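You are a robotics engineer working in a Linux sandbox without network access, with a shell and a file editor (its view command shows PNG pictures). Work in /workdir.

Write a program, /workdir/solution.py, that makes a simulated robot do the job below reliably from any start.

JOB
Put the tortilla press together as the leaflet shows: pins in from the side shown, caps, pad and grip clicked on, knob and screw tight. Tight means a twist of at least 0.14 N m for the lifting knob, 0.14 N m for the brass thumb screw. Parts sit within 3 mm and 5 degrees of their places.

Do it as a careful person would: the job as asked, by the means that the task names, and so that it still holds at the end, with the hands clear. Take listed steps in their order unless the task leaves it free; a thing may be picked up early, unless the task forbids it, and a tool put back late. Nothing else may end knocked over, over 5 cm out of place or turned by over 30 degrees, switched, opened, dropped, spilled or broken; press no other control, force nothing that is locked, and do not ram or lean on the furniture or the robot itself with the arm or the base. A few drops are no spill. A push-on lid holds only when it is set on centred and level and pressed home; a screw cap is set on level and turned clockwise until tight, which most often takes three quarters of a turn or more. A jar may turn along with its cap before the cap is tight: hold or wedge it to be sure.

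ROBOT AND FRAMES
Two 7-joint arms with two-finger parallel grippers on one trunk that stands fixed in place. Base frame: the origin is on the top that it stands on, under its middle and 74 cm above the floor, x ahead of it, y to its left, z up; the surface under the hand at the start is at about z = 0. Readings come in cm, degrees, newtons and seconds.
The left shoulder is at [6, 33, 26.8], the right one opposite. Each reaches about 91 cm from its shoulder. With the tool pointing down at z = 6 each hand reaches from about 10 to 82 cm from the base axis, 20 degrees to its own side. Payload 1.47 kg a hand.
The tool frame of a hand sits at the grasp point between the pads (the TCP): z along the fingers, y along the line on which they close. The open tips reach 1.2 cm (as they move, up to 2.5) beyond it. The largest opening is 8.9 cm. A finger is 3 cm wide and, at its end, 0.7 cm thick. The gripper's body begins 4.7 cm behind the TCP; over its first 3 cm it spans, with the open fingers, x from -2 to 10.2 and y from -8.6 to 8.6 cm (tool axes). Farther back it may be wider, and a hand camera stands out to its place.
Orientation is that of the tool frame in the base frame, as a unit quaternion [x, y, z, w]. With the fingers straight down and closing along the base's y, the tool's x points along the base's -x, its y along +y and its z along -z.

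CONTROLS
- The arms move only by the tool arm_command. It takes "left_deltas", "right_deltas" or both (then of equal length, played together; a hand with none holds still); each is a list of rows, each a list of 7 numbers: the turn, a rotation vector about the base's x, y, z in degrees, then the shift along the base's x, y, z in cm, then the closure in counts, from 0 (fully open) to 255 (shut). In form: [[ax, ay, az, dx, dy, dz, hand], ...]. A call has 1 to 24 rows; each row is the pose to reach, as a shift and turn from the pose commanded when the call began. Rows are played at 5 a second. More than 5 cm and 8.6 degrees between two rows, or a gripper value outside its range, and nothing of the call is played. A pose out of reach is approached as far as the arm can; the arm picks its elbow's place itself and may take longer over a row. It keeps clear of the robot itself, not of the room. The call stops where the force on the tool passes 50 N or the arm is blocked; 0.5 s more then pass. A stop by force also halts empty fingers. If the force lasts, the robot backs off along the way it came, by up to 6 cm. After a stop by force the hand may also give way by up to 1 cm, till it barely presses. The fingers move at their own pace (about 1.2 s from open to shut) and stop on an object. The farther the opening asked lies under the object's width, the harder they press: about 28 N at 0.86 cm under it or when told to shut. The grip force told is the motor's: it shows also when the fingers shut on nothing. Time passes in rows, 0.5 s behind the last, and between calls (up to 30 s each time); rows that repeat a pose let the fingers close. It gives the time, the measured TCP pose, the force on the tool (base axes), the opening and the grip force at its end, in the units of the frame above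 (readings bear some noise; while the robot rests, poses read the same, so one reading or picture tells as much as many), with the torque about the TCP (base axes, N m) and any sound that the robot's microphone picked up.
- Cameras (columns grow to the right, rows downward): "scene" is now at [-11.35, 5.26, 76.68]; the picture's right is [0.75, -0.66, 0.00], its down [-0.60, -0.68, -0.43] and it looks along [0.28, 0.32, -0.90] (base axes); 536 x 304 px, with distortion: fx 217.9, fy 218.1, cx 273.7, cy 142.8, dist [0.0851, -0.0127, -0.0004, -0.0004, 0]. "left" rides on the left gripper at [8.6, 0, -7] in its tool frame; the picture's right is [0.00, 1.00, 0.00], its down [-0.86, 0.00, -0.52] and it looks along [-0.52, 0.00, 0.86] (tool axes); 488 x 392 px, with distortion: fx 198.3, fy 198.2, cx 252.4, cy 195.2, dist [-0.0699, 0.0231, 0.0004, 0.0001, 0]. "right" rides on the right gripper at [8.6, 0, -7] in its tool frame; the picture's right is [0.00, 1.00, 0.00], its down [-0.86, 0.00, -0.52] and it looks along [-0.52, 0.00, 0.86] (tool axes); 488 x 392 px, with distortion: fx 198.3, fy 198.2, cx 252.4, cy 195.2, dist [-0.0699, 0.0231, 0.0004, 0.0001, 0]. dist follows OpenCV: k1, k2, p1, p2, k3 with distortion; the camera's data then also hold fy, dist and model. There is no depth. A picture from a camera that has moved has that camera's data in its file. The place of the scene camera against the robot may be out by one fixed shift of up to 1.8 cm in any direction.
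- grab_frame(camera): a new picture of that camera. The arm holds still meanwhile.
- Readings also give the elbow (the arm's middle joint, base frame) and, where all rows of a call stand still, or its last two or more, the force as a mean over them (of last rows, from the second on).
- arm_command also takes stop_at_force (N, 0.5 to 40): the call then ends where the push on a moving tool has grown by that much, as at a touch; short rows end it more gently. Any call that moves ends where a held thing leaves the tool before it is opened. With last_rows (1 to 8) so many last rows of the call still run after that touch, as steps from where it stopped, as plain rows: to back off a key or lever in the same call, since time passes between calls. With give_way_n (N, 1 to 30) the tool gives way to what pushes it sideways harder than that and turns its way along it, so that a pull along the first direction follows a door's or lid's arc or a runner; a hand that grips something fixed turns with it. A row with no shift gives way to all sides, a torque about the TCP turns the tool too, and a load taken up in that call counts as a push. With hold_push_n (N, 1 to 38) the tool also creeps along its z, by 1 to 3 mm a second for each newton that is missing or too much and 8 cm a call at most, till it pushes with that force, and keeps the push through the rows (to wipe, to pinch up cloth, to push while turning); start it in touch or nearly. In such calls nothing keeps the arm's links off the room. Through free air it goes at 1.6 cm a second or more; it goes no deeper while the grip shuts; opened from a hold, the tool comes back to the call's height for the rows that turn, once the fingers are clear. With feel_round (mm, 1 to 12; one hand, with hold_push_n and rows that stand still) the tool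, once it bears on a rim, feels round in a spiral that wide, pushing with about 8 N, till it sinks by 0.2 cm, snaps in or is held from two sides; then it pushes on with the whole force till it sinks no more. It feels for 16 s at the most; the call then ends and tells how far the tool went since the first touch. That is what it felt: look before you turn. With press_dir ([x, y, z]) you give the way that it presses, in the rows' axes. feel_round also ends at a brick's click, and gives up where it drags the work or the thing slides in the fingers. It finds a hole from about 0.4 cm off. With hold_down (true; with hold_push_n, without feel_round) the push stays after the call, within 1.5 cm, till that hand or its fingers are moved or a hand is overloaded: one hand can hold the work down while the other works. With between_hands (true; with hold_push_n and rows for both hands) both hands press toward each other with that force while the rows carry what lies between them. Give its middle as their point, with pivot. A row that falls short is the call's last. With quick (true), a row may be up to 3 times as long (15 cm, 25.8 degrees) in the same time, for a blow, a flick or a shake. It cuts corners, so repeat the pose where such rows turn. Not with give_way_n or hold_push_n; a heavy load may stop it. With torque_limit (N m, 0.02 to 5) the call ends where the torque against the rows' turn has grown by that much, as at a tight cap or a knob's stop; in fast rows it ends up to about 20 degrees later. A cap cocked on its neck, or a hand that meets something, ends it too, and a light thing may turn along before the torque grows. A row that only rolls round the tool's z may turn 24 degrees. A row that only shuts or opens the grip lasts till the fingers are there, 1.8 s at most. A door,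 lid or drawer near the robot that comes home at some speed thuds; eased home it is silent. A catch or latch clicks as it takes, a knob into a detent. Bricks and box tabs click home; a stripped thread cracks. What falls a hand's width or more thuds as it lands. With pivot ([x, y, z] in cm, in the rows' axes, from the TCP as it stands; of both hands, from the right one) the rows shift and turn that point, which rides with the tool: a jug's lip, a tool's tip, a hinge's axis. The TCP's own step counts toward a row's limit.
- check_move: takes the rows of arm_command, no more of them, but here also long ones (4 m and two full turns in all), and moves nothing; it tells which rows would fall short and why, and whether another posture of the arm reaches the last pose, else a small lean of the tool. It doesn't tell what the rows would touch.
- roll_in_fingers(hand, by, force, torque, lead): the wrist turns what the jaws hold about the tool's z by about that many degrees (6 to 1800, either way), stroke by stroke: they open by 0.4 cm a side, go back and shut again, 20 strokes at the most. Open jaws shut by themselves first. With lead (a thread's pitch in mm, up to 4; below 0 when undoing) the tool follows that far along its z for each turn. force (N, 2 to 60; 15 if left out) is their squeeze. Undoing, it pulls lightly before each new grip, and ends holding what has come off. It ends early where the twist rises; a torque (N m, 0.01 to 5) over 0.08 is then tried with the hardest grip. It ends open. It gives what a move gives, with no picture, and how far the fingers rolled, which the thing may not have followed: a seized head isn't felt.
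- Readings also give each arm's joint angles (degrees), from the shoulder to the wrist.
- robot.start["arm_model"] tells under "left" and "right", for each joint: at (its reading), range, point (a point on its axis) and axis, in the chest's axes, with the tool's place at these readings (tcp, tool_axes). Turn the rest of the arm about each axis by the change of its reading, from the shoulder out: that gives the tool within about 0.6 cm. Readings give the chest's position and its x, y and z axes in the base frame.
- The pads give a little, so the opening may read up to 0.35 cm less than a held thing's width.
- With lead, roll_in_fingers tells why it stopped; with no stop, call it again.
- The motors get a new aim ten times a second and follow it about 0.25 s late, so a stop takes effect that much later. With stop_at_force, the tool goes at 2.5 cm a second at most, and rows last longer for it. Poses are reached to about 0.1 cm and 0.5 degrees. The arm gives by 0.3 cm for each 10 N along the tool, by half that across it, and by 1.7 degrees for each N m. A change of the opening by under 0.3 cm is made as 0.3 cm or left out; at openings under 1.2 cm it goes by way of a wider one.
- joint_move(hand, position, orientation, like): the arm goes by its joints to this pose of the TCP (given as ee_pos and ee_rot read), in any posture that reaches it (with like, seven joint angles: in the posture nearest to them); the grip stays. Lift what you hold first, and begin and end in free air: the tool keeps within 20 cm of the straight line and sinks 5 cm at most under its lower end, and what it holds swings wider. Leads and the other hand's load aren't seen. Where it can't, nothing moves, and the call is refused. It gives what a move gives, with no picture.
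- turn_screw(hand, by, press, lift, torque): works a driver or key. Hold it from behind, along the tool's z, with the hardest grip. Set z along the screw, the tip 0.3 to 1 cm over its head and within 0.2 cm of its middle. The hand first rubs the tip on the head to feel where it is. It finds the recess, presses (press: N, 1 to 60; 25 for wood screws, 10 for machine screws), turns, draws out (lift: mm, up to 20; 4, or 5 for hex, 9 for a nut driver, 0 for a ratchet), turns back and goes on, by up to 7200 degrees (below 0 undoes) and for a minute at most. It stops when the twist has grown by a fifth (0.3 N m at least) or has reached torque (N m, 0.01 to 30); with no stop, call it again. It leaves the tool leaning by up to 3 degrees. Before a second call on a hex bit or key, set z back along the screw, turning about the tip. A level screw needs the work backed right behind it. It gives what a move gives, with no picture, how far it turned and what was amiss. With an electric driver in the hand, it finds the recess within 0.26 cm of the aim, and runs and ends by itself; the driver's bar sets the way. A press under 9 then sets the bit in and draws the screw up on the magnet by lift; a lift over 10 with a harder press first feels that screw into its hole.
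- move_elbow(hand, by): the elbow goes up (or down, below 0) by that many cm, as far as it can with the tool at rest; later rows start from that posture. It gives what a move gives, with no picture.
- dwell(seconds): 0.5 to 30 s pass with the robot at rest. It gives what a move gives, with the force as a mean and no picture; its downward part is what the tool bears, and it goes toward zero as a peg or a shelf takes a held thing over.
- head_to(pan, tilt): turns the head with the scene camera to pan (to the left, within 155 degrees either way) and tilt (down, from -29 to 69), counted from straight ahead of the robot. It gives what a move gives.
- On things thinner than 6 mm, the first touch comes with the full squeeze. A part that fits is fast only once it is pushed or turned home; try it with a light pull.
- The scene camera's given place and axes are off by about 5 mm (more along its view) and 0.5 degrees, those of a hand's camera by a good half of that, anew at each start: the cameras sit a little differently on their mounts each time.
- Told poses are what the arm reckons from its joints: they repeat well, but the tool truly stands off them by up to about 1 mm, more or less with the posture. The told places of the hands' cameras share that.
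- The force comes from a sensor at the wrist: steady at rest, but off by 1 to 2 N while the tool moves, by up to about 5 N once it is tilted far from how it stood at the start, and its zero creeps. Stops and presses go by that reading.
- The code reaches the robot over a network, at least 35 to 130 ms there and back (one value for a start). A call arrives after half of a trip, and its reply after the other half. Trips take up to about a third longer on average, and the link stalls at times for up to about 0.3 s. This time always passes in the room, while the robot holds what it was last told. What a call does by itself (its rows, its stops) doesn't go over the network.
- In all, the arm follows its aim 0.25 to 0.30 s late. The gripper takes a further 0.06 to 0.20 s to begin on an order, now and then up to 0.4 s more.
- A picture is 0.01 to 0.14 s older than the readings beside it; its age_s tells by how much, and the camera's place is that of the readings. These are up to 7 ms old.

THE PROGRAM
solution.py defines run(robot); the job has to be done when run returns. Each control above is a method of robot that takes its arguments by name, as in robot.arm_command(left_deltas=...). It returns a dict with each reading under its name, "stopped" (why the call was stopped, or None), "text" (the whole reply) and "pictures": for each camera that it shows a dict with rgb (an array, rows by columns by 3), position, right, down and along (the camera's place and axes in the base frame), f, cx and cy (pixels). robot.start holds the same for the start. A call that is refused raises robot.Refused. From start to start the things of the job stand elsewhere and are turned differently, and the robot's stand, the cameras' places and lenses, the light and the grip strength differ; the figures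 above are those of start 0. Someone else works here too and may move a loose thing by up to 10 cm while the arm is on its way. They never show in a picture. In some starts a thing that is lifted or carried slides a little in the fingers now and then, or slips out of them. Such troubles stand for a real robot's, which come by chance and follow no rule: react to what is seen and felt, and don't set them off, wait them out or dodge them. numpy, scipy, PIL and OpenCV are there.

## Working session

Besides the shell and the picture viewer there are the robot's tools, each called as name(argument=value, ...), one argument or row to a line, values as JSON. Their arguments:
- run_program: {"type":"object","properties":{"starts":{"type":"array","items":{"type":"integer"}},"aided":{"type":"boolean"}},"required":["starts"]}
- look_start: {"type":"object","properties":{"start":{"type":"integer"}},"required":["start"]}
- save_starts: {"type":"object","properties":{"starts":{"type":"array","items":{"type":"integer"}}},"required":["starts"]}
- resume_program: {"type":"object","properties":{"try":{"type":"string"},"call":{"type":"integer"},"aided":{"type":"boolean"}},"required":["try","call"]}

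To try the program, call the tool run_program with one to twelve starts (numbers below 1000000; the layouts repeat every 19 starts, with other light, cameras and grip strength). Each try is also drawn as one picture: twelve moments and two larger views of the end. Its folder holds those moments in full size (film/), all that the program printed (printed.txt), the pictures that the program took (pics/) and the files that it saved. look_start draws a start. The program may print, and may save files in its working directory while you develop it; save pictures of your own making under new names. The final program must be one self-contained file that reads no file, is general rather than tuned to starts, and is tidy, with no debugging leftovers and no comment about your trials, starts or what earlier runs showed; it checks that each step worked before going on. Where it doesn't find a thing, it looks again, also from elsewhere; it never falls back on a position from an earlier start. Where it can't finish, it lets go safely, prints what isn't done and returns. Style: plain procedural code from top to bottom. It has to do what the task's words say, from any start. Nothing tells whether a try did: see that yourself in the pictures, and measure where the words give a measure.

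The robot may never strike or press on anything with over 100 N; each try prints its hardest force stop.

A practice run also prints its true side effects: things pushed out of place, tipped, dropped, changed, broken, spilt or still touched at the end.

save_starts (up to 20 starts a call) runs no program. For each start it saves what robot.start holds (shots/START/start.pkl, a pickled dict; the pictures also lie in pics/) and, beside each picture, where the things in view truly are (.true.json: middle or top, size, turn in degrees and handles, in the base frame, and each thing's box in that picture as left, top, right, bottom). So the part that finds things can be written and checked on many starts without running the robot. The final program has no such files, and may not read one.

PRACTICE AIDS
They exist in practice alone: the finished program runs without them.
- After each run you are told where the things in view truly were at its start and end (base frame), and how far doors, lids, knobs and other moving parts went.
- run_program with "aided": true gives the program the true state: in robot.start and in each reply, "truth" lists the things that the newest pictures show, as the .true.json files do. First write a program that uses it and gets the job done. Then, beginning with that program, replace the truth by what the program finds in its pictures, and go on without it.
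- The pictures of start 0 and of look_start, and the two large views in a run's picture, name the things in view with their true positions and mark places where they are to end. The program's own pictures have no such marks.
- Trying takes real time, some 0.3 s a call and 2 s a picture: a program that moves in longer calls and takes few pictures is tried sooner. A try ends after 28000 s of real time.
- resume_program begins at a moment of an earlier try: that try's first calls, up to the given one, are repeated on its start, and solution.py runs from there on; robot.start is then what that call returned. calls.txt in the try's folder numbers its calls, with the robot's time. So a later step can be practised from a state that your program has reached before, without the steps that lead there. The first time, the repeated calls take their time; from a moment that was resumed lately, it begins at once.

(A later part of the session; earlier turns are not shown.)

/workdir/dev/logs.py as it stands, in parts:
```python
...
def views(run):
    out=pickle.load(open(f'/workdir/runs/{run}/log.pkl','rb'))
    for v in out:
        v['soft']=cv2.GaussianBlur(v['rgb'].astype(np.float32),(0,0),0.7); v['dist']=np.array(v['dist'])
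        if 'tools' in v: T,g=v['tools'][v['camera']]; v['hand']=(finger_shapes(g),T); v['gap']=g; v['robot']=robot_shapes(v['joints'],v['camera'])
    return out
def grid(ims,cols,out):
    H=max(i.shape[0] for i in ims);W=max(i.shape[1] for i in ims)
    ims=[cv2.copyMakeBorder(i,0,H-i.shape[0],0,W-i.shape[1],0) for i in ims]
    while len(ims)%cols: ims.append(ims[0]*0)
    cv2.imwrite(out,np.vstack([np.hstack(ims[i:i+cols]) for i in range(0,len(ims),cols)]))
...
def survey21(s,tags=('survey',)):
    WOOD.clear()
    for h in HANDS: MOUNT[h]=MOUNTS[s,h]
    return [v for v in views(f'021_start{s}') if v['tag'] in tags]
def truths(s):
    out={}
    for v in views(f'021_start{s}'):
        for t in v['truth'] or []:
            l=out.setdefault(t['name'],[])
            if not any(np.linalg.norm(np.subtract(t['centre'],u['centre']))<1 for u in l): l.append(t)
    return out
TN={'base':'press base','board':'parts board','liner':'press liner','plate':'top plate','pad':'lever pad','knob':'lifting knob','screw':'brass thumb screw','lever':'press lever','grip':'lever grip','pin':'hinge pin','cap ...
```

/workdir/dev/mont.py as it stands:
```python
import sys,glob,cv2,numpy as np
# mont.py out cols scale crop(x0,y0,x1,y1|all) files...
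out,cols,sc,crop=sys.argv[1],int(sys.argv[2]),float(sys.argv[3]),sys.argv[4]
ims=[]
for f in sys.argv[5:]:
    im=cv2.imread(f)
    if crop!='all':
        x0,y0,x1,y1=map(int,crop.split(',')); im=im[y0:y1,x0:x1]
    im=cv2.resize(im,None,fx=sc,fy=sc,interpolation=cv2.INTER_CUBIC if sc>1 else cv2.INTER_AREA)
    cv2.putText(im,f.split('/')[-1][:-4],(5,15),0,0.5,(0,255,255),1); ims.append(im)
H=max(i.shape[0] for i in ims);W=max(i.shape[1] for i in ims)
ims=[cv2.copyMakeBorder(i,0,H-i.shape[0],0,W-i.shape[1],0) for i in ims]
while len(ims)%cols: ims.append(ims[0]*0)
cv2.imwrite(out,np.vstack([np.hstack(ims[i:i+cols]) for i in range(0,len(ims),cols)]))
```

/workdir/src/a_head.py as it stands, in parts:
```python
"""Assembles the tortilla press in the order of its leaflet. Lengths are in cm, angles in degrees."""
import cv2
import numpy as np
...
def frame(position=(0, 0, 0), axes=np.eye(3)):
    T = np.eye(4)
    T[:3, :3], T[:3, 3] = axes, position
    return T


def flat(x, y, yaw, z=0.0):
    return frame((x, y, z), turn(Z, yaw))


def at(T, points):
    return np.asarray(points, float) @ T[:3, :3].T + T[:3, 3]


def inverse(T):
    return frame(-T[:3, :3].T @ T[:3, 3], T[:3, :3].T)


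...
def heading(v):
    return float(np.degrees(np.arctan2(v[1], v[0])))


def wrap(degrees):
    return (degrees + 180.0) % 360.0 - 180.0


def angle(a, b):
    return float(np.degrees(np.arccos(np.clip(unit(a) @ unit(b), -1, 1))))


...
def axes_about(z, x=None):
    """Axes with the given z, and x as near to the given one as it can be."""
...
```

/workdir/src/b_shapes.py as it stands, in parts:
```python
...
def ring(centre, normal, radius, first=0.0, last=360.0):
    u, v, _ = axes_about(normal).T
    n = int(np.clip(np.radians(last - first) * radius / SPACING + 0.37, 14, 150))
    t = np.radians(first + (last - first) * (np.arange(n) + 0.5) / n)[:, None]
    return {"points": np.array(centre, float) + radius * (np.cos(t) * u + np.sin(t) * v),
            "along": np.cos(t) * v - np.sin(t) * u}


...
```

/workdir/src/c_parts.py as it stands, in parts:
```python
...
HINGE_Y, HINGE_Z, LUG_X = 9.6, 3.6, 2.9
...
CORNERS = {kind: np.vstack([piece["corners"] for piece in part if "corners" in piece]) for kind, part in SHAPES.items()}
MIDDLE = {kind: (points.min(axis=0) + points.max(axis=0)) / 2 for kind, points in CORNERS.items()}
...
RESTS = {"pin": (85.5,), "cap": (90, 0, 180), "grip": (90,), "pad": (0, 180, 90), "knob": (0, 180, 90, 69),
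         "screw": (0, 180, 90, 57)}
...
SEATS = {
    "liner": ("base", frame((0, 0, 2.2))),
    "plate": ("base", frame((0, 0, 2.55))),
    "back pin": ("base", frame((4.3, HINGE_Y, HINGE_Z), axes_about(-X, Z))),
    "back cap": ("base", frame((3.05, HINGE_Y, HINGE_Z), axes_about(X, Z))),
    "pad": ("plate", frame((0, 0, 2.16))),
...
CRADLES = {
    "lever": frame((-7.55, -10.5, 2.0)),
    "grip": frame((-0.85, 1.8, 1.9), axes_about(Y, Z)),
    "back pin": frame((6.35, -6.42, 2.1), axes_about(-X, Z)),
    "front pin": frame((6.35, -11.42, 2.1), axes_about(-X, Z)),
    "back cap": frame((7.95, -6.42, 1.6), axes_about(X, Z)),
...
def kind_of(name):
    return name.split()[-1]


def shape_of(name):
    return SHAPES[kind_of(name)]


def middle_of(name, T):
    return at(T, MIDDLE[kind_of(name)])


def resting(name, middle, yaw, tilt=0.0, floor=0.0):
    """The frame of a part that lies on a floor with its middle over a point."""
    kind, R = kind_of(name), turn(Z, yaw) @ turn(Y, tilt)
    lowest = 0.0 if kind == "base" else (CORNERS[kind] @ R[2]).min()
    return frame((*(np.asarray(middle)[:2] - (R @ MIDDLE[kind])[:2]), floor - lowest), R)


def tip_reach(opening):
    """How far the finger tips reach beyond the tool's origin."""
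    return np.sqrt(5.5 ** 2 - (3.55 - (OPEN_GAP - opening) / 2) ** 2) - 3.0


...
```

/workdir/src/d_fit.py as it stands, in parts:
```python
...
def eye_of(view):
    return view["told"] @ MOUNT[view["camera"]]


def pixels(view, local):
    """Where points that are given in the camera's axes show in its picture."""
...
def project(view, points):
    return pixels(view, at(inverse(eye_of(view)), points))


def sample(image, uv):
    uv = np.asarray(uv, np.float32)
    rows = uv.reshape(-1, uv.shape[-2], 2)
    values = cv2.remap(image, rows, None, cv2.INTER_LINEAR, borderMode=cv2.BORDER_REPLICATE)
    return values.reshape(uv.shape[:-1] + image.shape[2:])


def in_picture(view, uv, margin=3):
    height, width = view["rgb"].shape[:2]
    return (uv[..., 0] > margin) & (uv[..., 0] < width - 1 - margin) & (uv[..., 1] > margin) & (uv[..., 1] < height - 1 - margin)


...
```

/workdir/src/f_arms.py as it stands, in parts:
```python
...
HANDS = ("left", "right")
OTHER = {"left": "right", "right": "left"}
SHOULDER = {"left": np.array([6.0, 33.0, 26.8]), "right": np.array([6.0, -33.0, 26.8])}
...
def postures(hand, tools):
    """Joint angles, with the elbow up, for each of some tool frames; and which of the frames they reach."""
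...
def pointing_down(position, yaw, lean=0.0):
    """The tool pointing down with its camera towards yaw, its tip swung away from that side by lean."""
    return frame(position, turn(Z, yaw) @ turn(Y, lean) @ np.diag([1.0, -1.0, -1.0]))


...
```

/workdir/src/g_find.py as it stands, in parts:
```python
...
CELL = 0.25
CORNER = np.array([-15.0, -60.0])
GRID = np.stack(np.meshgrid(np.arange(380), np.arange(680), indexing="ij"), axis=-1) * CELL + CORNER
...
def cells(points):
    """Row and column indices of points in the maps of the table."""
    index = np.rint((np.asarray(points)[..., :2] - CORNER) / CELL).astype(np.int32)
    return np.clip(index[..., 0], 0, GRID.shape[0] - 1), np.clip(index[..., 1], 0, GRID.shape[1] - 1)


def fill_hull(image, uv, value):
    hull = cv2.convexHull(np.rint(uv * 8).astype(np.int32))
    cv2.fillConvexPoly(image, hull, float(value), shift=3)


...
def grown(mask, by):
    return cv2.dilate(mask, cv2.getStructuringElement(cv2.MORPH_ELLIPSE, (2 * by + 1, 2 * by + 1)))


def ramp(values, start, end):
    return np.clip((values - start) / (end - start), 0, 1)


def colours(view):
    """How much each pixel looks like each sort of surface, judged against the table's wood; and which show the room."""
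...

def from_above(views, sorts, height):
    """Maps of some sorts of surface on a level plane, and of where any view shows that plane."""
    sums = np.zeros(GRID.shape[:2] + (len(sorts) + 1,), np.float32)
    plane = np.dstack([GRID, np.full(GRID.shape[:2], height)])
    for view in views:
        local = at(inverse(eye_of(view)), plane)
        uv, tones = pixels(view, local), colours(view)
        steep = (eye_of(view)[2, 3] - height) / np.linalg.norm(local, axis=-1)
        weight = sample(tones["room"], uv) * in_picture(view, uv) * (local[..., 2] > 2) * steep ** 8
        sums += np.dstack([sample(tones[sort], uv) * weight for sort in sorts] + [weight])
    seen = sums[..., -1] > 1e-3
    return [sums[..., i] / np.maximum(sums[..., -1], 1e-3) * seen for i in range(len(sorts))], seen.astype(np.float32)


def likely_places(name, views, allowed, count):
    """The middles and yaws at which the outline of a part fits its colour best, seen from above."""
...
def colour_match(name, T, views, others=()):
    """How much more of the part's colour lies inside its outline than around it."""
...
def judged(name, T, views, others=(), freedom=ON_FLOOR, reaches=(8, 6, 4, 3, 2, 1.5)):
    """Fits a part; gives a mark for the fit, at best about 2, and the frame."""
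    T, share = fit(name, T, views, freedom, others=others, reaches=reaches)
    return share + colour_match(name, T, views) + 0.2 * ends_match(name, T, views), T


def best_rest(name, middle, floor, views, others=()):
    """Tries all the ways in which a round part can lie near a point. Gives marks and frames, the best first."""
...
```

```bash
cd /workdir
cat > src/h_room.py <<'EOF'
# ---------------------------------------------------------------- what stands where

WORLD = {}    # the frame of each thing that has been found
BEARER = {}   # what a thing is cradled by or fitted to
ROOM = {}     # maps of the table


def put(name, T):
    """Notes a thing's frame; what it bears goes along with it."""
    for other, bearer in BEARER.items():
        if bearer == name and name in WORLD:
            put(other, T @ inverse(WORLD[name]) @ WORLD[other])
    WORLD[name] = T


def seat_of(name):
    bearer, place = SEATS[name]
    return WORLD[bearer] @ place


def neighbours(name, reach=22.0):
    """The shapes and frames of the other things near one."""
    here = middle_of(name, WORLD[name])
    return [(shape_of(other), T) for other, T in WORLD.items()
            if other != name and np.linalg.norm(middle_of(other, T) - here) < reach]


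def heights(things):
    """A map of how high some named frames' parts stand."""
    top = np.zeros(GRID.shape[:2], np.float32)
    pieces = [at(T, piece["corners"]) for name, T in things.items() for piece in shape_of(name) if "corners" in piece]
    for corners in sorted(pieces, key=lambda corners: corners[:, 2].max()):
        fill_hull(top, (corners[:, :2] - CORNER)[:, ::-1] / CELL, corners[:, 2].max())
    return top


def all_but(*names):
    return {name: T for name, T in WORLD.items() if name not in names}


def footprint(things, margin):
    return grown((heights(things) > 0).astype(np.uint8), int(margin / CELL)) > 0


def map_room(views):
    """Maps the bare table, the things that are not the job's, and the leaflets that lean at the back."""
    (wood, grey), seen = from_above(views, ("wood", "metal"), 0.0)
    known = footprint(WORLD, 2.0)
    strange = cv2.morphologyEx(((wood < 0.3) & ~known).astype(np.uint8), cv2.MORPH_OPEN, np.ones((5, 5), np.uint8))
    depth, first = GRID[..., 0], int((47 - CORNER[0]) / CELL)
    blocked = (((strange > 0) & (grey > 0.3)) | (seen == 0) | (depth > 70))[first:]
    foot, clear = 47 + CELL * blocked.argmax(axis=0), ~known[first + 12:first + 40].any(axis=0)
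    foot = np.interp(np.arange(len(foot)), np.flatnonzero(clear), foot[clear])
    foot = cv2.erode(cv2.medianBlur(foot[None].astype(np.float32), 5), np.ones((1, 9), np.uint8))
    sheets = np.where(depth > foot, np.minimum(1.65 * (depth - foot) + 1.0, 28), 0).astype(np.float32)
    ROOM.update(sheets=sheets, strange=strange * (sheets == 0) * (seen > 0), bare=(strange == 0) & (seen > 0) & (sheets == 0))


def obstacles(*without):
    """Maps of heights: exact, for the fingers; with a margin, for the hand's body; and of the strange things."""
    exact = np.maximum(heights(all_but(*without)), ROOM["sheets"])
    return exact, cv2.dilate(exact, np.ones((9, 9), np.uint8)), cv2.dilate(ROOM["strange"].astype(np.float32), np.ones((3, 3), np.uint8))


def box_points(x, y, z, spacing):
    """Points on the faces of a box, and of its mirror image in y."""
    sides = [np.linspace(a, b, int(np.ceil((b - a) / spacing)) + 1) for a, b in (x, y, z)]
    points = np.stack(np.meshgrid(*sides), axis=-1).reshape(-1, 3)
    points = points[((points == [x[0], y[0], z[0]]) | (points == [x[1], y[1], z[1]])).any(axis=1)]
    return np.unique(np.vstack([points, points * [1, -1, 1]]).round(3), axis=0)


def finger_points(opening):
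    tip, y = tip_reach(opening), opening / 2
    return np.vstack([box_points((-1.35, 1.35), (y + 0.15, y + 0.55), (tip - 0.7, tip), 0.7),
                      box_points((-1.35, 1.35), (y + 1.05, y + 1.05), (tip - 3.5, tip - 1.65), 1.0)])


def body_points(opening):
    return np.vstack([box_points((-0.8, 0.8), (opening / 2 + 1.5, opening / 2 + 2), (-3.0, -2.0), 2),
                      box_points((-0.8, 0.8), (4.0, 4.2 + opening / 2), (-6.0, -4.5), 2),
                      box_points((-2.2, 2.2), (-5, 5), (-4.7, -4.7), 2.5), box_points((-3.7, 3.7), (-5, 5), (-26, -11), 5),
                      box_points((7.2, 10.3), (-1.4, 1.4), (-9, -6), 3.1), box_points((-6, -6), (-1.8, 1.8), (-15, -9.6), 3)])


def spread(tools, points):
    return (points.astype(np.float32) @ tools[:, :3, :3].transpose(0, 2, 1).astype(np.float32)) + tools[:, None, :3, 3].astype(np.float32)


def headroom(points, top):
    """For each set of points, the least height over a map."""
    return (points[..., 2] - top[cells(points)]).min(axis=-1)


def room_from_robot(hand, points):
    """For each set of points, the least distance left to the trunk and to the arms' pedestals."""
    def away(centre):
        return np.linalg.norm(points[..., :2] - centre[:2], axis=-1)
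    other = away(SHOULDER[OTHER[hand]]) - np.where(points[..., 2] > 15, 11.5, 7.5)
    return np.minimum(np.minimum(away(np.zeros(2)) - 5.7, away(SHOULDER[hand]) - 6.6), other).min(axis=-1)


EOF
cat > src/i_plan.py <<'EOF'
# ---------------------------------------------------------------- choosing grasps

# The width at which the jaws meet a part, and how far they open to take it.
WIDTH = {"base": 5.8, "liner": 1.4, "plate": 1.2, "lever": 1.4, "pin": 1.57, "cap": 1.57, "grip": 2.0, "pad": 2.4,
         "knob": 2.75, "screw": 2.45}
OPENING = {kind: width + (1.4 if kind == "cap" else 1.9) for kind, width in WIDTH.items()}
# Round parts: the stretch of the axis that the jaws can hold.
STRETCH = {"pin": (7.3, 9.1), "cap": (0, 1.78), "grip": (2.2, 5.6), "pad": (0, 1.3), "knob": (1.6, 2.7), "screw": (1.5, 2.62)}
# Grasps that leave a round part free to go on: the tool's slants to the axis, how near to the part's origin
# the fingers come, and how far they reach past the axis.
FITTING = {"pin": ((90,), (7.6,), (0.9, 0.6, 0.4)), "cap": ((90,), (1.28,), (0.55, 0.4)), "grip": ((90, 75, 105), (2.45,), (0.8, 0.5)),
           "pad": ((0, 15, 30, 45, 60), (0.45, 0.25), (1.5, 1.1, 0.7)),
           "knob": ((0, 15, 30, 45, 60), (1.2, 1.6, 2.0), (1.5, 1.1, 0.7)),
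           "screw": ((0, 15, 30, 45, 60), (1.2, 1.6, 2.0), (1.5, 1.1, 0.7))}
# Other parts: the lowest point of the finger tips, the best side for the camera, and the leans allowed.
HANDLES = {"liner": ((9.3, 0, 0.5), -90, (0, -15, 15, -30, 30)), "plate": ((0, 3.0, 0.9), 90, (0, -10, 10, -20, 20)),
           "lever": ((0, 7.0, 2.8), -90, (0, -10, 10, -20, 20))}
# From how far away a part goes to its seat, in its own axes.
LEAD_IN = {"liner": 1.2, "plate": 2.6, "lever": 2.7, "pin": 7.7, "cap": 1.7, "grip": 7.9, "pad": 1.6, "knob": 1.8, "screw": 1.8}
HOVER = 13.0
FAILED = []   # hands and tool frames that the robot could not get to


def round_grasps(kind, slants, lows, beyonds):
    """Tool frames in a round part's axes, with what speaks against each."""
    tools, costs, tip = [], [], tip_reach(WIDTH[kind])
    stretch = np.outer(np.linspace(*STRETCH[kind], 30), Z)
    length = np.ptp(STRETCH[kind])
    for slant, low, beyond, side in itertools.product(slants, lows, beyonds, (1, -1)):
        s, c = np.sin(np.radians(slant)), np.cos(np.radians(slant))
        axes = axes_about((-s, 0, -c), (side * c, 0, -side * s))
        T = frame(np.array([1.5 * abs(c) - beyond, 0, low + 1.5 * s]) - axes[:, 2] * tip, axes)
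        local = at(inverse(T), stretch)
        held = length * np.mean((abs(local[:, 0]) < 1.5) & (local[:, 2] < tip - 0.2))
        if held > 0.42:
            blind = side < 0 and kind in ("pin", "cap", "grip")
            tools.append(T)
            costs.append(3 * max(0, 1 - held / min(length, 2.5)) + (1.5 - beyond) + 3 * blind)
    return np.array(tools), np.array(costs) - min(costs)


def grasps(kind, fitting):
    if kind in HANDLES:
        point, yaw, leans = HANDLES[kind]
        tools = [pointing_down(np.add(point, Z * 1.5 * abs(np.sin(np.radians(lean)))), yaw + turned, lean) @ frame(-Z * tip_reach(WIDTH[kind]))
                 for turned in (0, 180) for lean in leans]
        return np.array(tools), np.repeat([0.0, 0.2 if kind == "liner" or not fitting else 2.0], len(leans))
    if fitting:
        return round_grasps(kind, *FITTING[kind])
    first, last = STRETCH[kind]
    return round_grasps(kind, range(0, 181, 15), np.arange(first - 2.85, last - 0.4, 0.3), (0.4, 0.7, 1.1, 1.5))


def spins(name, T):
    """All the frames that put a part in the same place."""
    if kind_of(name) in HANDLES:
        return T[None]
    level = frame(T[:3, 3], axes_about(T[:3, 2], Z if abs(T[2, 2]) < 0.9 else X))
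    return np.array([level @ flat(0, 0, spin) for spin in range(0, 360, 10)])


def raised(T, height):
    T = np.array(T)
    T[..., 2, 3] = np.maximum(T[..., 2, 3], height)
    return T


def strain(hand, tools, openings, maps, limit=1500):
    """What speaks against each of some tool frames: infinite where the hand would touch something or can't get there."""
    exact, padded, strange = maps
    lean, roll = np.degrees(np.arccos(np.clip(-tools[:, 2, 2], -1, 1))), abs(tools[:, 2, 1])
    cost = np.where((lean < 67) & (roll < 0.52), (lean / 30) ** 2 + (roll / 0.3) ** 2, np.inf)
    for failed_hand, T in FAILED:
        if failed_hand == hand:
            cost[(np.linalg.norm(tools[:, :3, 3] - T[:3, 3], axis=1) < 2.5) & (abs(tools[:, :3, :3] - T[:3, :3]).max(axis=(1, 2)) < 0.3)] = np.inf
    live = np.flatnonzero(np.isfinite(cost))
    fingers = spread(tools[live], np.vstack([finger_points(opening) for opening in openings]))
    clear = headroom(fingers, exact)
    live, fingers, clear = live[clear > 0.08], fingers[clear > 0.08], clear[clear > 0.08]
    body = spread(tools[live], body_points(max(openings)))
    above, beside = headroom(body, padded), np.minimum(room_from_robot(hand, body), room_from_robot(hand, fingers) + 0.5)
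    extra = 2 * ramp(clear, 0.3, 0.08) + 0.4 * (headroom(fingers, padded) < 0) + ramp(above, 2.5, 0.6) + 2 * ramp(beside, 2.5, 0)
    extra += 8 * (strange[cells(fingers)] * (fingers[..., 2] < 3)).mean(axis=1) + 4 * (strange[cells(body)] * ramp(body[..., 2], 14, 4)).max(axis=1)
    cost[live] += np.where((above > 0.6) & (beside > 0), extra, np.inf)
    total, live = np.full(len(tools), np.inf), live[np.argsort(cost[live])[:limit]]
    live = live[np.isfinite(cost[live])]
    if len(live):
        q, reached = postures(hand, np.concatenate([tools[live], raised(tools[live], HOVER)]))
        awkward = 1.5 * ramp(q[:, 3], 170, 178) + 1.5 * ramp(q[:, 3], 60, 25) + abs(q[:, 2]) / 15 + ramp(abs(q[:, 6]), 140, 171)
        total[live] = cost[live] + np.where(reached, awkward, np.inf).reshape(2, -1).max(axis=0)
    return total


def placing_strain(name, hand, goals, tools, lead_in):
    """What speaks against bringing a part to each goal with each grasp, as a table of grasps by goals."""
    kind, maps = kind_of(name), obstacles(name)
    costs = [strain(hand, ((goals @ frame(Z * back))[None] @ tools[:, None]).reshape(-1, 4, 4), (WIDTH[kind], OPENING[kind]), maps)
             for back in {0.0, lead_in}]
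    return np.max(costs, axis=0).reshape(len(tools), len(goals))


def best_way(name, start, goals, fitting, hands=HANDS):
    """The hand, grasp, start frame and goal frame that bring a part from its start to one of some goals, or None."""
    kind, starts, ways = kind_of(name), spins(name, start), []
    tools, costs = grasps(kind, fitting)
    for hand in hands:
        taking = strain(hand, (starts[None] @ tools[:, None]).reshape(-1, 4, 4), (WIDTH[kind], OPENING[kind]), obstacles(name), 5000)
        taking = taking.reshape(len(tools), len(starts))
        usable = np.flatnonzero(np.isfinite(taking.min(axis=1)))
        if len(usable):
            placing = placing_strain(name, hand, goals, tools[usable], LEAD_IN[kind] if fitting else 0.0)
            total = costs[usable] + taking[usable].min(axis=1) + placing.min(axis=1)
            best = total.argmin()
            ways.append({"cost": total[best], "hand": hand, "grasp": tools[usable[best]],
                         "start": starts[taking[usable[best]].argmin()], "goal": goals[placing[best].argmin()]})
    return min((way for way in ways if np.isfinite(way["cost"])), key=lambda way: way["cost"], default=None)


def way_to_seat(name, start):
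    return best_way(name, start, spins(name, seat_of(name)), True)


def free_spots(name, count=8):
    """Points of the bare table with room to set a part down, the handiest first."""
    radius = np.linalg.norm((CORNERS[kind_of(name)] - MIDDLE[kind_of(name)]), axis=1).max()
    free = ROOM["bare"] & ~footprint(all_but(name), 0.5)
    spare = cv2.distanceTransform(free.astype(np.uint8), cv2.DIST_L2, 5) * CELL - radius
    left, right, trunk = (np.linalg.norm(GRID - centre[:2], axis=-1) for centre in (SHOULDER["left"], SHOULDER["right"], np.zeros(2)))
    handy = np.minimum(spare, 6) - 0.5 * np.maximum(26 - np.minimum(left, right), 0) - 0.5 * np.maximum(16 - trunk, 0)
    handy -= 0.1 * np.maximum(np.maximum(left, right) - 62, 0) + 0.5 * np.maximum(GRID[..., 0] - 45, 0)
    handy[spare < (0.5 if radius > 6 else 1.8)] = -np.inf
    spots = []
    while len(spots) < count and np.isfinite(handy.max()):
        spots.append(GRID[np.unravel_index(handy.argmax(), handy.shape)])
        handy[np.linalg.norm(GRID - spots[-1], axis=-1) < 7] = -np.inf
    return spots


def rests_at(name, spot, tilt):
    """Frames in which a part may be set down at a spot."""
    if kind_of(name) not in HANDLES and tilt in (0, 180):
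        return spins(name, resting(name, spot, 0, tilt))
    frames = np.concatenate([spins(name, resting(name, spot, yaw, tilt)) for yaw in range(0, 360, 30)])
    return frames if kind_of(name) in HANDLES else frames[abs(frames[:, 2, 1]) < 0.05]


def way_by_table(name, start):
    """A way to a place on the table from which the part gets to its seat more easily, or None."""
    kind, ways = kind_of(name), []
    tilt = 0 if kind in HANDLES else min(RESTS[kind], key=lambda tilt: abs(tilt - angle(start[:3, 2], Z)))
    wanted = {"pad": (0, 90), "knob": (0, 90), "screw": (57, 0), "cap": (90,), "pin": (85.5,), "grip": (90,)}.get(kind, (0,))
    for spot in free_spots(name):
        for rest, hand in itertools.product([t for t in wanted if abs(t - tilt) < 100], HANDS):
            way = best_way(name, start, rests_at(name, spot, rest), False, (hand,))
            onward = way and way_to_seat(name, way["goal"])
            if onward:
                ways.append({**way, "cost": way["cost"] + onward["cost"]})
        if len(ways) >= 3:
            break
    if not ways:
        away = [spot for spot in free_spots(name, 4) if np.linalg.norm(spot - middle_of(name, start)[:2]) > 4]
        ways = [way for way in (best_way(name, start, rests_at(name, spot, tilt), False) for spot in away) if way]
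    return min(ways, key=lambda way: way["cost"], default=None)


def cramping(base):
    """How near to the pedestals, the trunk or the leaflets the hands would have to work at a base."""
    points = at(base, [(x, y, 0) for x in (-12.4, -8.5, -4.8, 6.5) for y in (-HINGE_Y, HINGE_Y)] + [(-5, -2.2, 0), (5, -2.2, 0), (0, 14, 0)])
    pedestal = np.min([np.linalg.norm((points - SHOULDER[hand])[:, :2], axis=1) for hand in HANDS], axis=0)
    return max(0.0, (20.5 - pedestal).max(), (13 - np.linalg.norm(points, axis=1)).max(), (ROOM["sheets"][cells(points + 4 * X)] / 3).max())


def roomier_place():
    """The handiest frame that the base can be slid to without touching anything."""
    base = WORLD["base"]
    mine = [name for name in WORLD if name == "base" or name in BEARER and BEARER[name] != "board"]
    taken = ~ROOM["bare"] | footprint(all_but(*mine), 1.2)
    taken |= footprint({name: T for name, T in all_but(*mine).items() if kind_of(name) in RESTS and name not in BEARER}, 3.0)
    outline = np.vstack([ring((0, 0, 0), Z, 7.8)["points"][::3], box_points((-4.5, 4.5), (8, 11.4), (0, 0), 0.8)])
    before, best = taken[cells(at(base, outline))].sum(), (cramping(base) - 0.5, base)
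    for dx, dy, yaw in itertools.product(range(-12, 13), range(-12, 13), (0, -10, 10, -20, 20)):
        def place(share):
            return flat(base[0, 3] + dx * share, base[1, 3] + dy * share, heading(base[:3, 0]) + yaw * share)
        sideways = abs(base[:2, 0] @ [dx, dy])
        cost = cramping(place(1)) + 0.1 * np.hypot(dx, dy) + 0.1 * sideways + 0.03 * abs(yaw)
        if cost < best[0] and all(taken[cells(at(place(share), outline))].sum() <= before * (1 - share) for share in (1, 0.75, 0.5)):
            best = cost, place(1)
    return best[1]


EOF
sed -i 's/^import cv2$/import itertools\n\nimport cv2/' src/a_head.py
cat >> src/g_find.py <<'EOF'
def stripe_match(T, views):
    """How much whiter the front wall of a base is than its back wall."""
    whiteness = [0.0]
    for view in views:
        spots = project(view, at(T, [[(x, end * 11.15, 3.4) for x in np.linspace(-2, 2, 9)] for end in (-1, 1)]))
        shown = in_picture(view, spots) * sample(colours(view)["room"], spots)
        grey = sample(colours(view)["metal"] * ramp(colours(view)["light"], -0.5, -0.2), spots)
        whiteness.append(float(np.mean((grey - 0.3) * shown, axis=1) @ [1, -1]))
    return max(whiteness, key=abs)


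def search(name, views, allowed, floors, before=None):
    """Looks for a part all over some views. Gives marks and frames, the best first."""
    kind, found = kind_of(name), []
    for middle, yaw, score in likely_places(name, views, allowed, 3):
        near = sorted((view for view in views if shows(view, (*middle, 1.0))), key=lambda view: np.linalg.norm(eye_of(view)[:2, 3] - middle))[:3]
        floor = 0.0 if kind in ("base", "board") else float(np.median(floors[np.linalg.norm(GRID - middle, axis=-1) < 1]))
        if not near:
            continue
        if kind in RESTS:
            tries = best_rest(name, middle, floor, near)
        else:
            start = resting(name, middle, yaw, 0, floor)
            yaws = range(0, 360, 30) if kind in ("liner", "plate") else (0, 180)
            tries = [judged(name, start @ flat(0, 0, turned) if len(yaws) > 2 else resting(name, middle, yaw + turned, 0, floor), near) for turned in yaws]
        if kind == "base":
            tries = [(mark + 0.4 * stripe_match(T, near), T) for mark, T in tries]
        if kind == "board" and before is None:
            tries = [(mark + 0.2 * sum(colour_match(part, T @ CRADLES[part], near) for part in ("lever", "grip", "back cap", "front cap")), T) for mark, T in tries]
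        if before is not None and kind in ("base", "board"):
            tries = [(mark + 0.1 * T[:3, 0] @ before[:3, 0], T) for mark, T in tries]
        mark, T = max(tries, key=lambda tried: tried[0])
        found.append((mark + score - 1.3, T))
    return sorted(found, key=lambda tried: -tried[0])


EOF
python3 - <<'EOF'
s=open('/workdir/src/g_find.py').read()
s=s.replace('''def from_above(''','''def shows(view, point):
    local = at(inverse(eye_of(view)), [point])
    uv = pixels(view, local)
    return bool(local[0, 2] > 2 and in_picture(view, uv, 8)[0] and sample(colours(view)["room"], uv[None])[0, 0] > 0.5)


def from_above(''',1)
open('/workdir/src/g_find.py','w').write(s)
EOF
cat > dev/g9.py <<'EOF'
exec(open('/workdir/dev/logs.py').read())
ims=[]; keep={}
for s in [int(a) for a in sys.argv[1:]]:
    vs=survey21(s); tr=truths(s); t0=time.time(); out=[]; WORLD.clear(); BEARER.clear()
    for n in ('base','board','liner','plate','pad','knob','screw'):
        allowed=(GRID[...,0]>0)&(GRID[...,0]<62)&~footprint({k:T for k,T in WORLD.items() if k!='board' or n not in RESTS},0.6)
        t=tr[TN[n]][0]; o=[]; f=search(n,vs,allowed,heights({k:T for k,T in WORLD.items() if k=='board'}).clip(0,.8))
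        for sc,T in f:
            d=np.linalg.norm(middle_of(n,T)[:2]-t['centre'][:2])
            o.append('%s%.2f'%('*' if d<2.5 else '',sc)+('' if d>2.5 else '(%.1f,%d)'%(d,wrap(heading(T[:3,0])-t['yaw']) if n not in RESTS else angle(T[:3,2],Z)-t['tilt'])))
        out.append(n+' '+','.join(o)); WORLD[n]=f[0][1]
        if n=='board':
            for k,c in CRADLES.items(): WORLD[k]=WORLD[n]@c; BEARER[k]='board'
    map_room(vs); print(s,' | '.join(out),'%.1fs'%(time.time()-t0))
    pickle.dump((WORLD,BEARER,ROOM),open(f'/tmp/world{s}.pkl','wb'))
    h=np.maximum(heights(WORLD),ROOM['sheets']); im=np.dstack([ROOM['bare']*120,np.clip(h*30,0,255),ROOM['strange']*255]).astype(np.uint8)
    ims.append(im[::-1,::-1])
grid(ims,2,'/tmp/m%s.png'%sys.argv[1])
EOF
python3 dev/g9.py 0 2 3 4 5 6 & python3 dev/g9.py 7 8 9 10 11 12; wait; python3 dev/mont.py v/a.png 2 0.7 all /tmp/m0.png /tmp/m7.png
```

```text
0 base *2.16(0.1,0) | board *2.20(0.1,0),0.64,0.33 | liner *2.04(0.1,0),0.88,0.31 | plate *1.74(0.2,0),0.53,0.31 | pad *1.68(0.2,90),1.24,1.14 | knob *1.19(0.1,0),0.68,0.34 | screw *1.14(0.1,0) 14.6s
2 base *2.16(0.1,0) | board *2.11(0.1,0),0.53,0.40 | liner *1.99(0.1,0),0.73,0.42 | plate *1.81(0.1,0),0.64,0.60 | pad *2.07(0.1,0),1.31,1.21 | knob *1.46(0.0,0),0.69,0.38 | screw *2.00(0.1,0),0.81,0.59 15.0s
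3 base *2.08(0.1,0) | board *2.23(0.2,0),0.60,0.54 | liner *1.95(0.1,0),0.90,0.33 | plate *1.64(0.1,-4),0.49,0.34 | pad *1.97(0.2,0),1.31,1.14 | knob *1.47(0.0,0),0.73,0.45 | screw *1.59(0.2,0),0.60 19.2s
4 base *2.16(0.1,0) | board *2.25(0.1,0),0.61,0.33 | liner *1.98(0.1,0),0.62,0.21 | plate *1.91(0.1,0),0.58,0.55 | pad *2.13(0.0,0),1.29,1.20 | knob *1.39(0.0,0),0.80,0.39 | screw *1.89(0.1,0),0.83 17.1s
5 base *2.34(0.3,0) | board *2.00(0.1,0),0.50,0.01 | liner *1.98(0.2,0),0.86,0.30 | plate *1.87(0.2,0),0.57,0.32 | pad *1.88(0.2,0),1.14,0.98 | knob *1.60(0.2,0),0.67,0.27 | screw *1.82(0.2,0),0.78 15.0s
6 base *2.15(0.1,0) | board *2.11(0.1,0),0.33,0.21 | liner *1.95(0.1,0),0.91,0.40 | plate *1.76(0.1,0),0.67,0.67 | pad *1.89(0.2,0),1.27,1.22 | knob *1.51(0.1,0),0.74,0.42 | screw *1.88(0.1,0),0.69 14.3s
7 base *2.24(0.1,0) | board *2.36(0.2,0),0.74,0.61 | liner *1.96(0.2,0),0.92,0.30 | plate *1.78(0.3,0),0.49,0.36 | pad *2.02(0.2,0),1.30,1.19 | knob *1.48(0.2,0),0.72,0.43 | screw *1.48(0.2,0),0.73 15.9s
8 base *2.05(0.1,0) | board *2.43(0.1,0),0.80,0.33 | liner *2.00(0.1,0),0.73,0.34 | plate *1.85(0.1,0),0.51,0.39 | pad *2.11(0.1,0),1.33,1.30 | knob *1.31(0.1,0),0.84,0.78 | screw *0.89(0.0,0),0.80,0.73 14.8s
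9 base *2.21(0.1,0) | board *2.06(0.1,0),0.51,0.22 | liner *1.98(0.1,0),0.69,0.15 | plate *2.00(0.1,0),0.92,0.70 | pad *2.08(0.2,0),1.36,1.31 | knob *1.45(0.1,0),0.76,0.51 | screw *1.97(0.0,0),1.02,0.86 17.0s
10 base *1.99(0.1,0) | board *2.17(0.1,0),0.63,0.44 | liner *1.99(0.2,0),0.71,0.21 | plate *1.88(0.2,0),0.60,0.56 | pad *2.04(0.1,0),1.32,1.31 | knob *1.48(0.1,0),0.78,0.47 | screw *1.85(0.2,0),0.77,0.73 18.0s
11 base *2.02(0.2,0) | board *2.06(0.3,0),0.58,0.32 | liner *1.78(0.1,0),0.80,0.26 | plate *1.80(0.1,0),0.49,0.49 | pad *1.87(0.3,0),1.27,1.20 | knob *1.26(0.2,0),0.94,0.67 | screw *1.21(0.8,-32),0.81,0.73 14.9s
12 base *1.95(0.2,0) | board *2.32(0.1,0),0.49,0.46 | liner *1.94(0.1,0),0.57,0.46 | plate *1.69(0.1,0),0.35,0.33 | pad *1.96(0.1,0),1.00,0.87 | knob *1.42(0.1,0),0.53,0.43 | screw *1.92(0.1,0),0.78,0.71 15.7s
```

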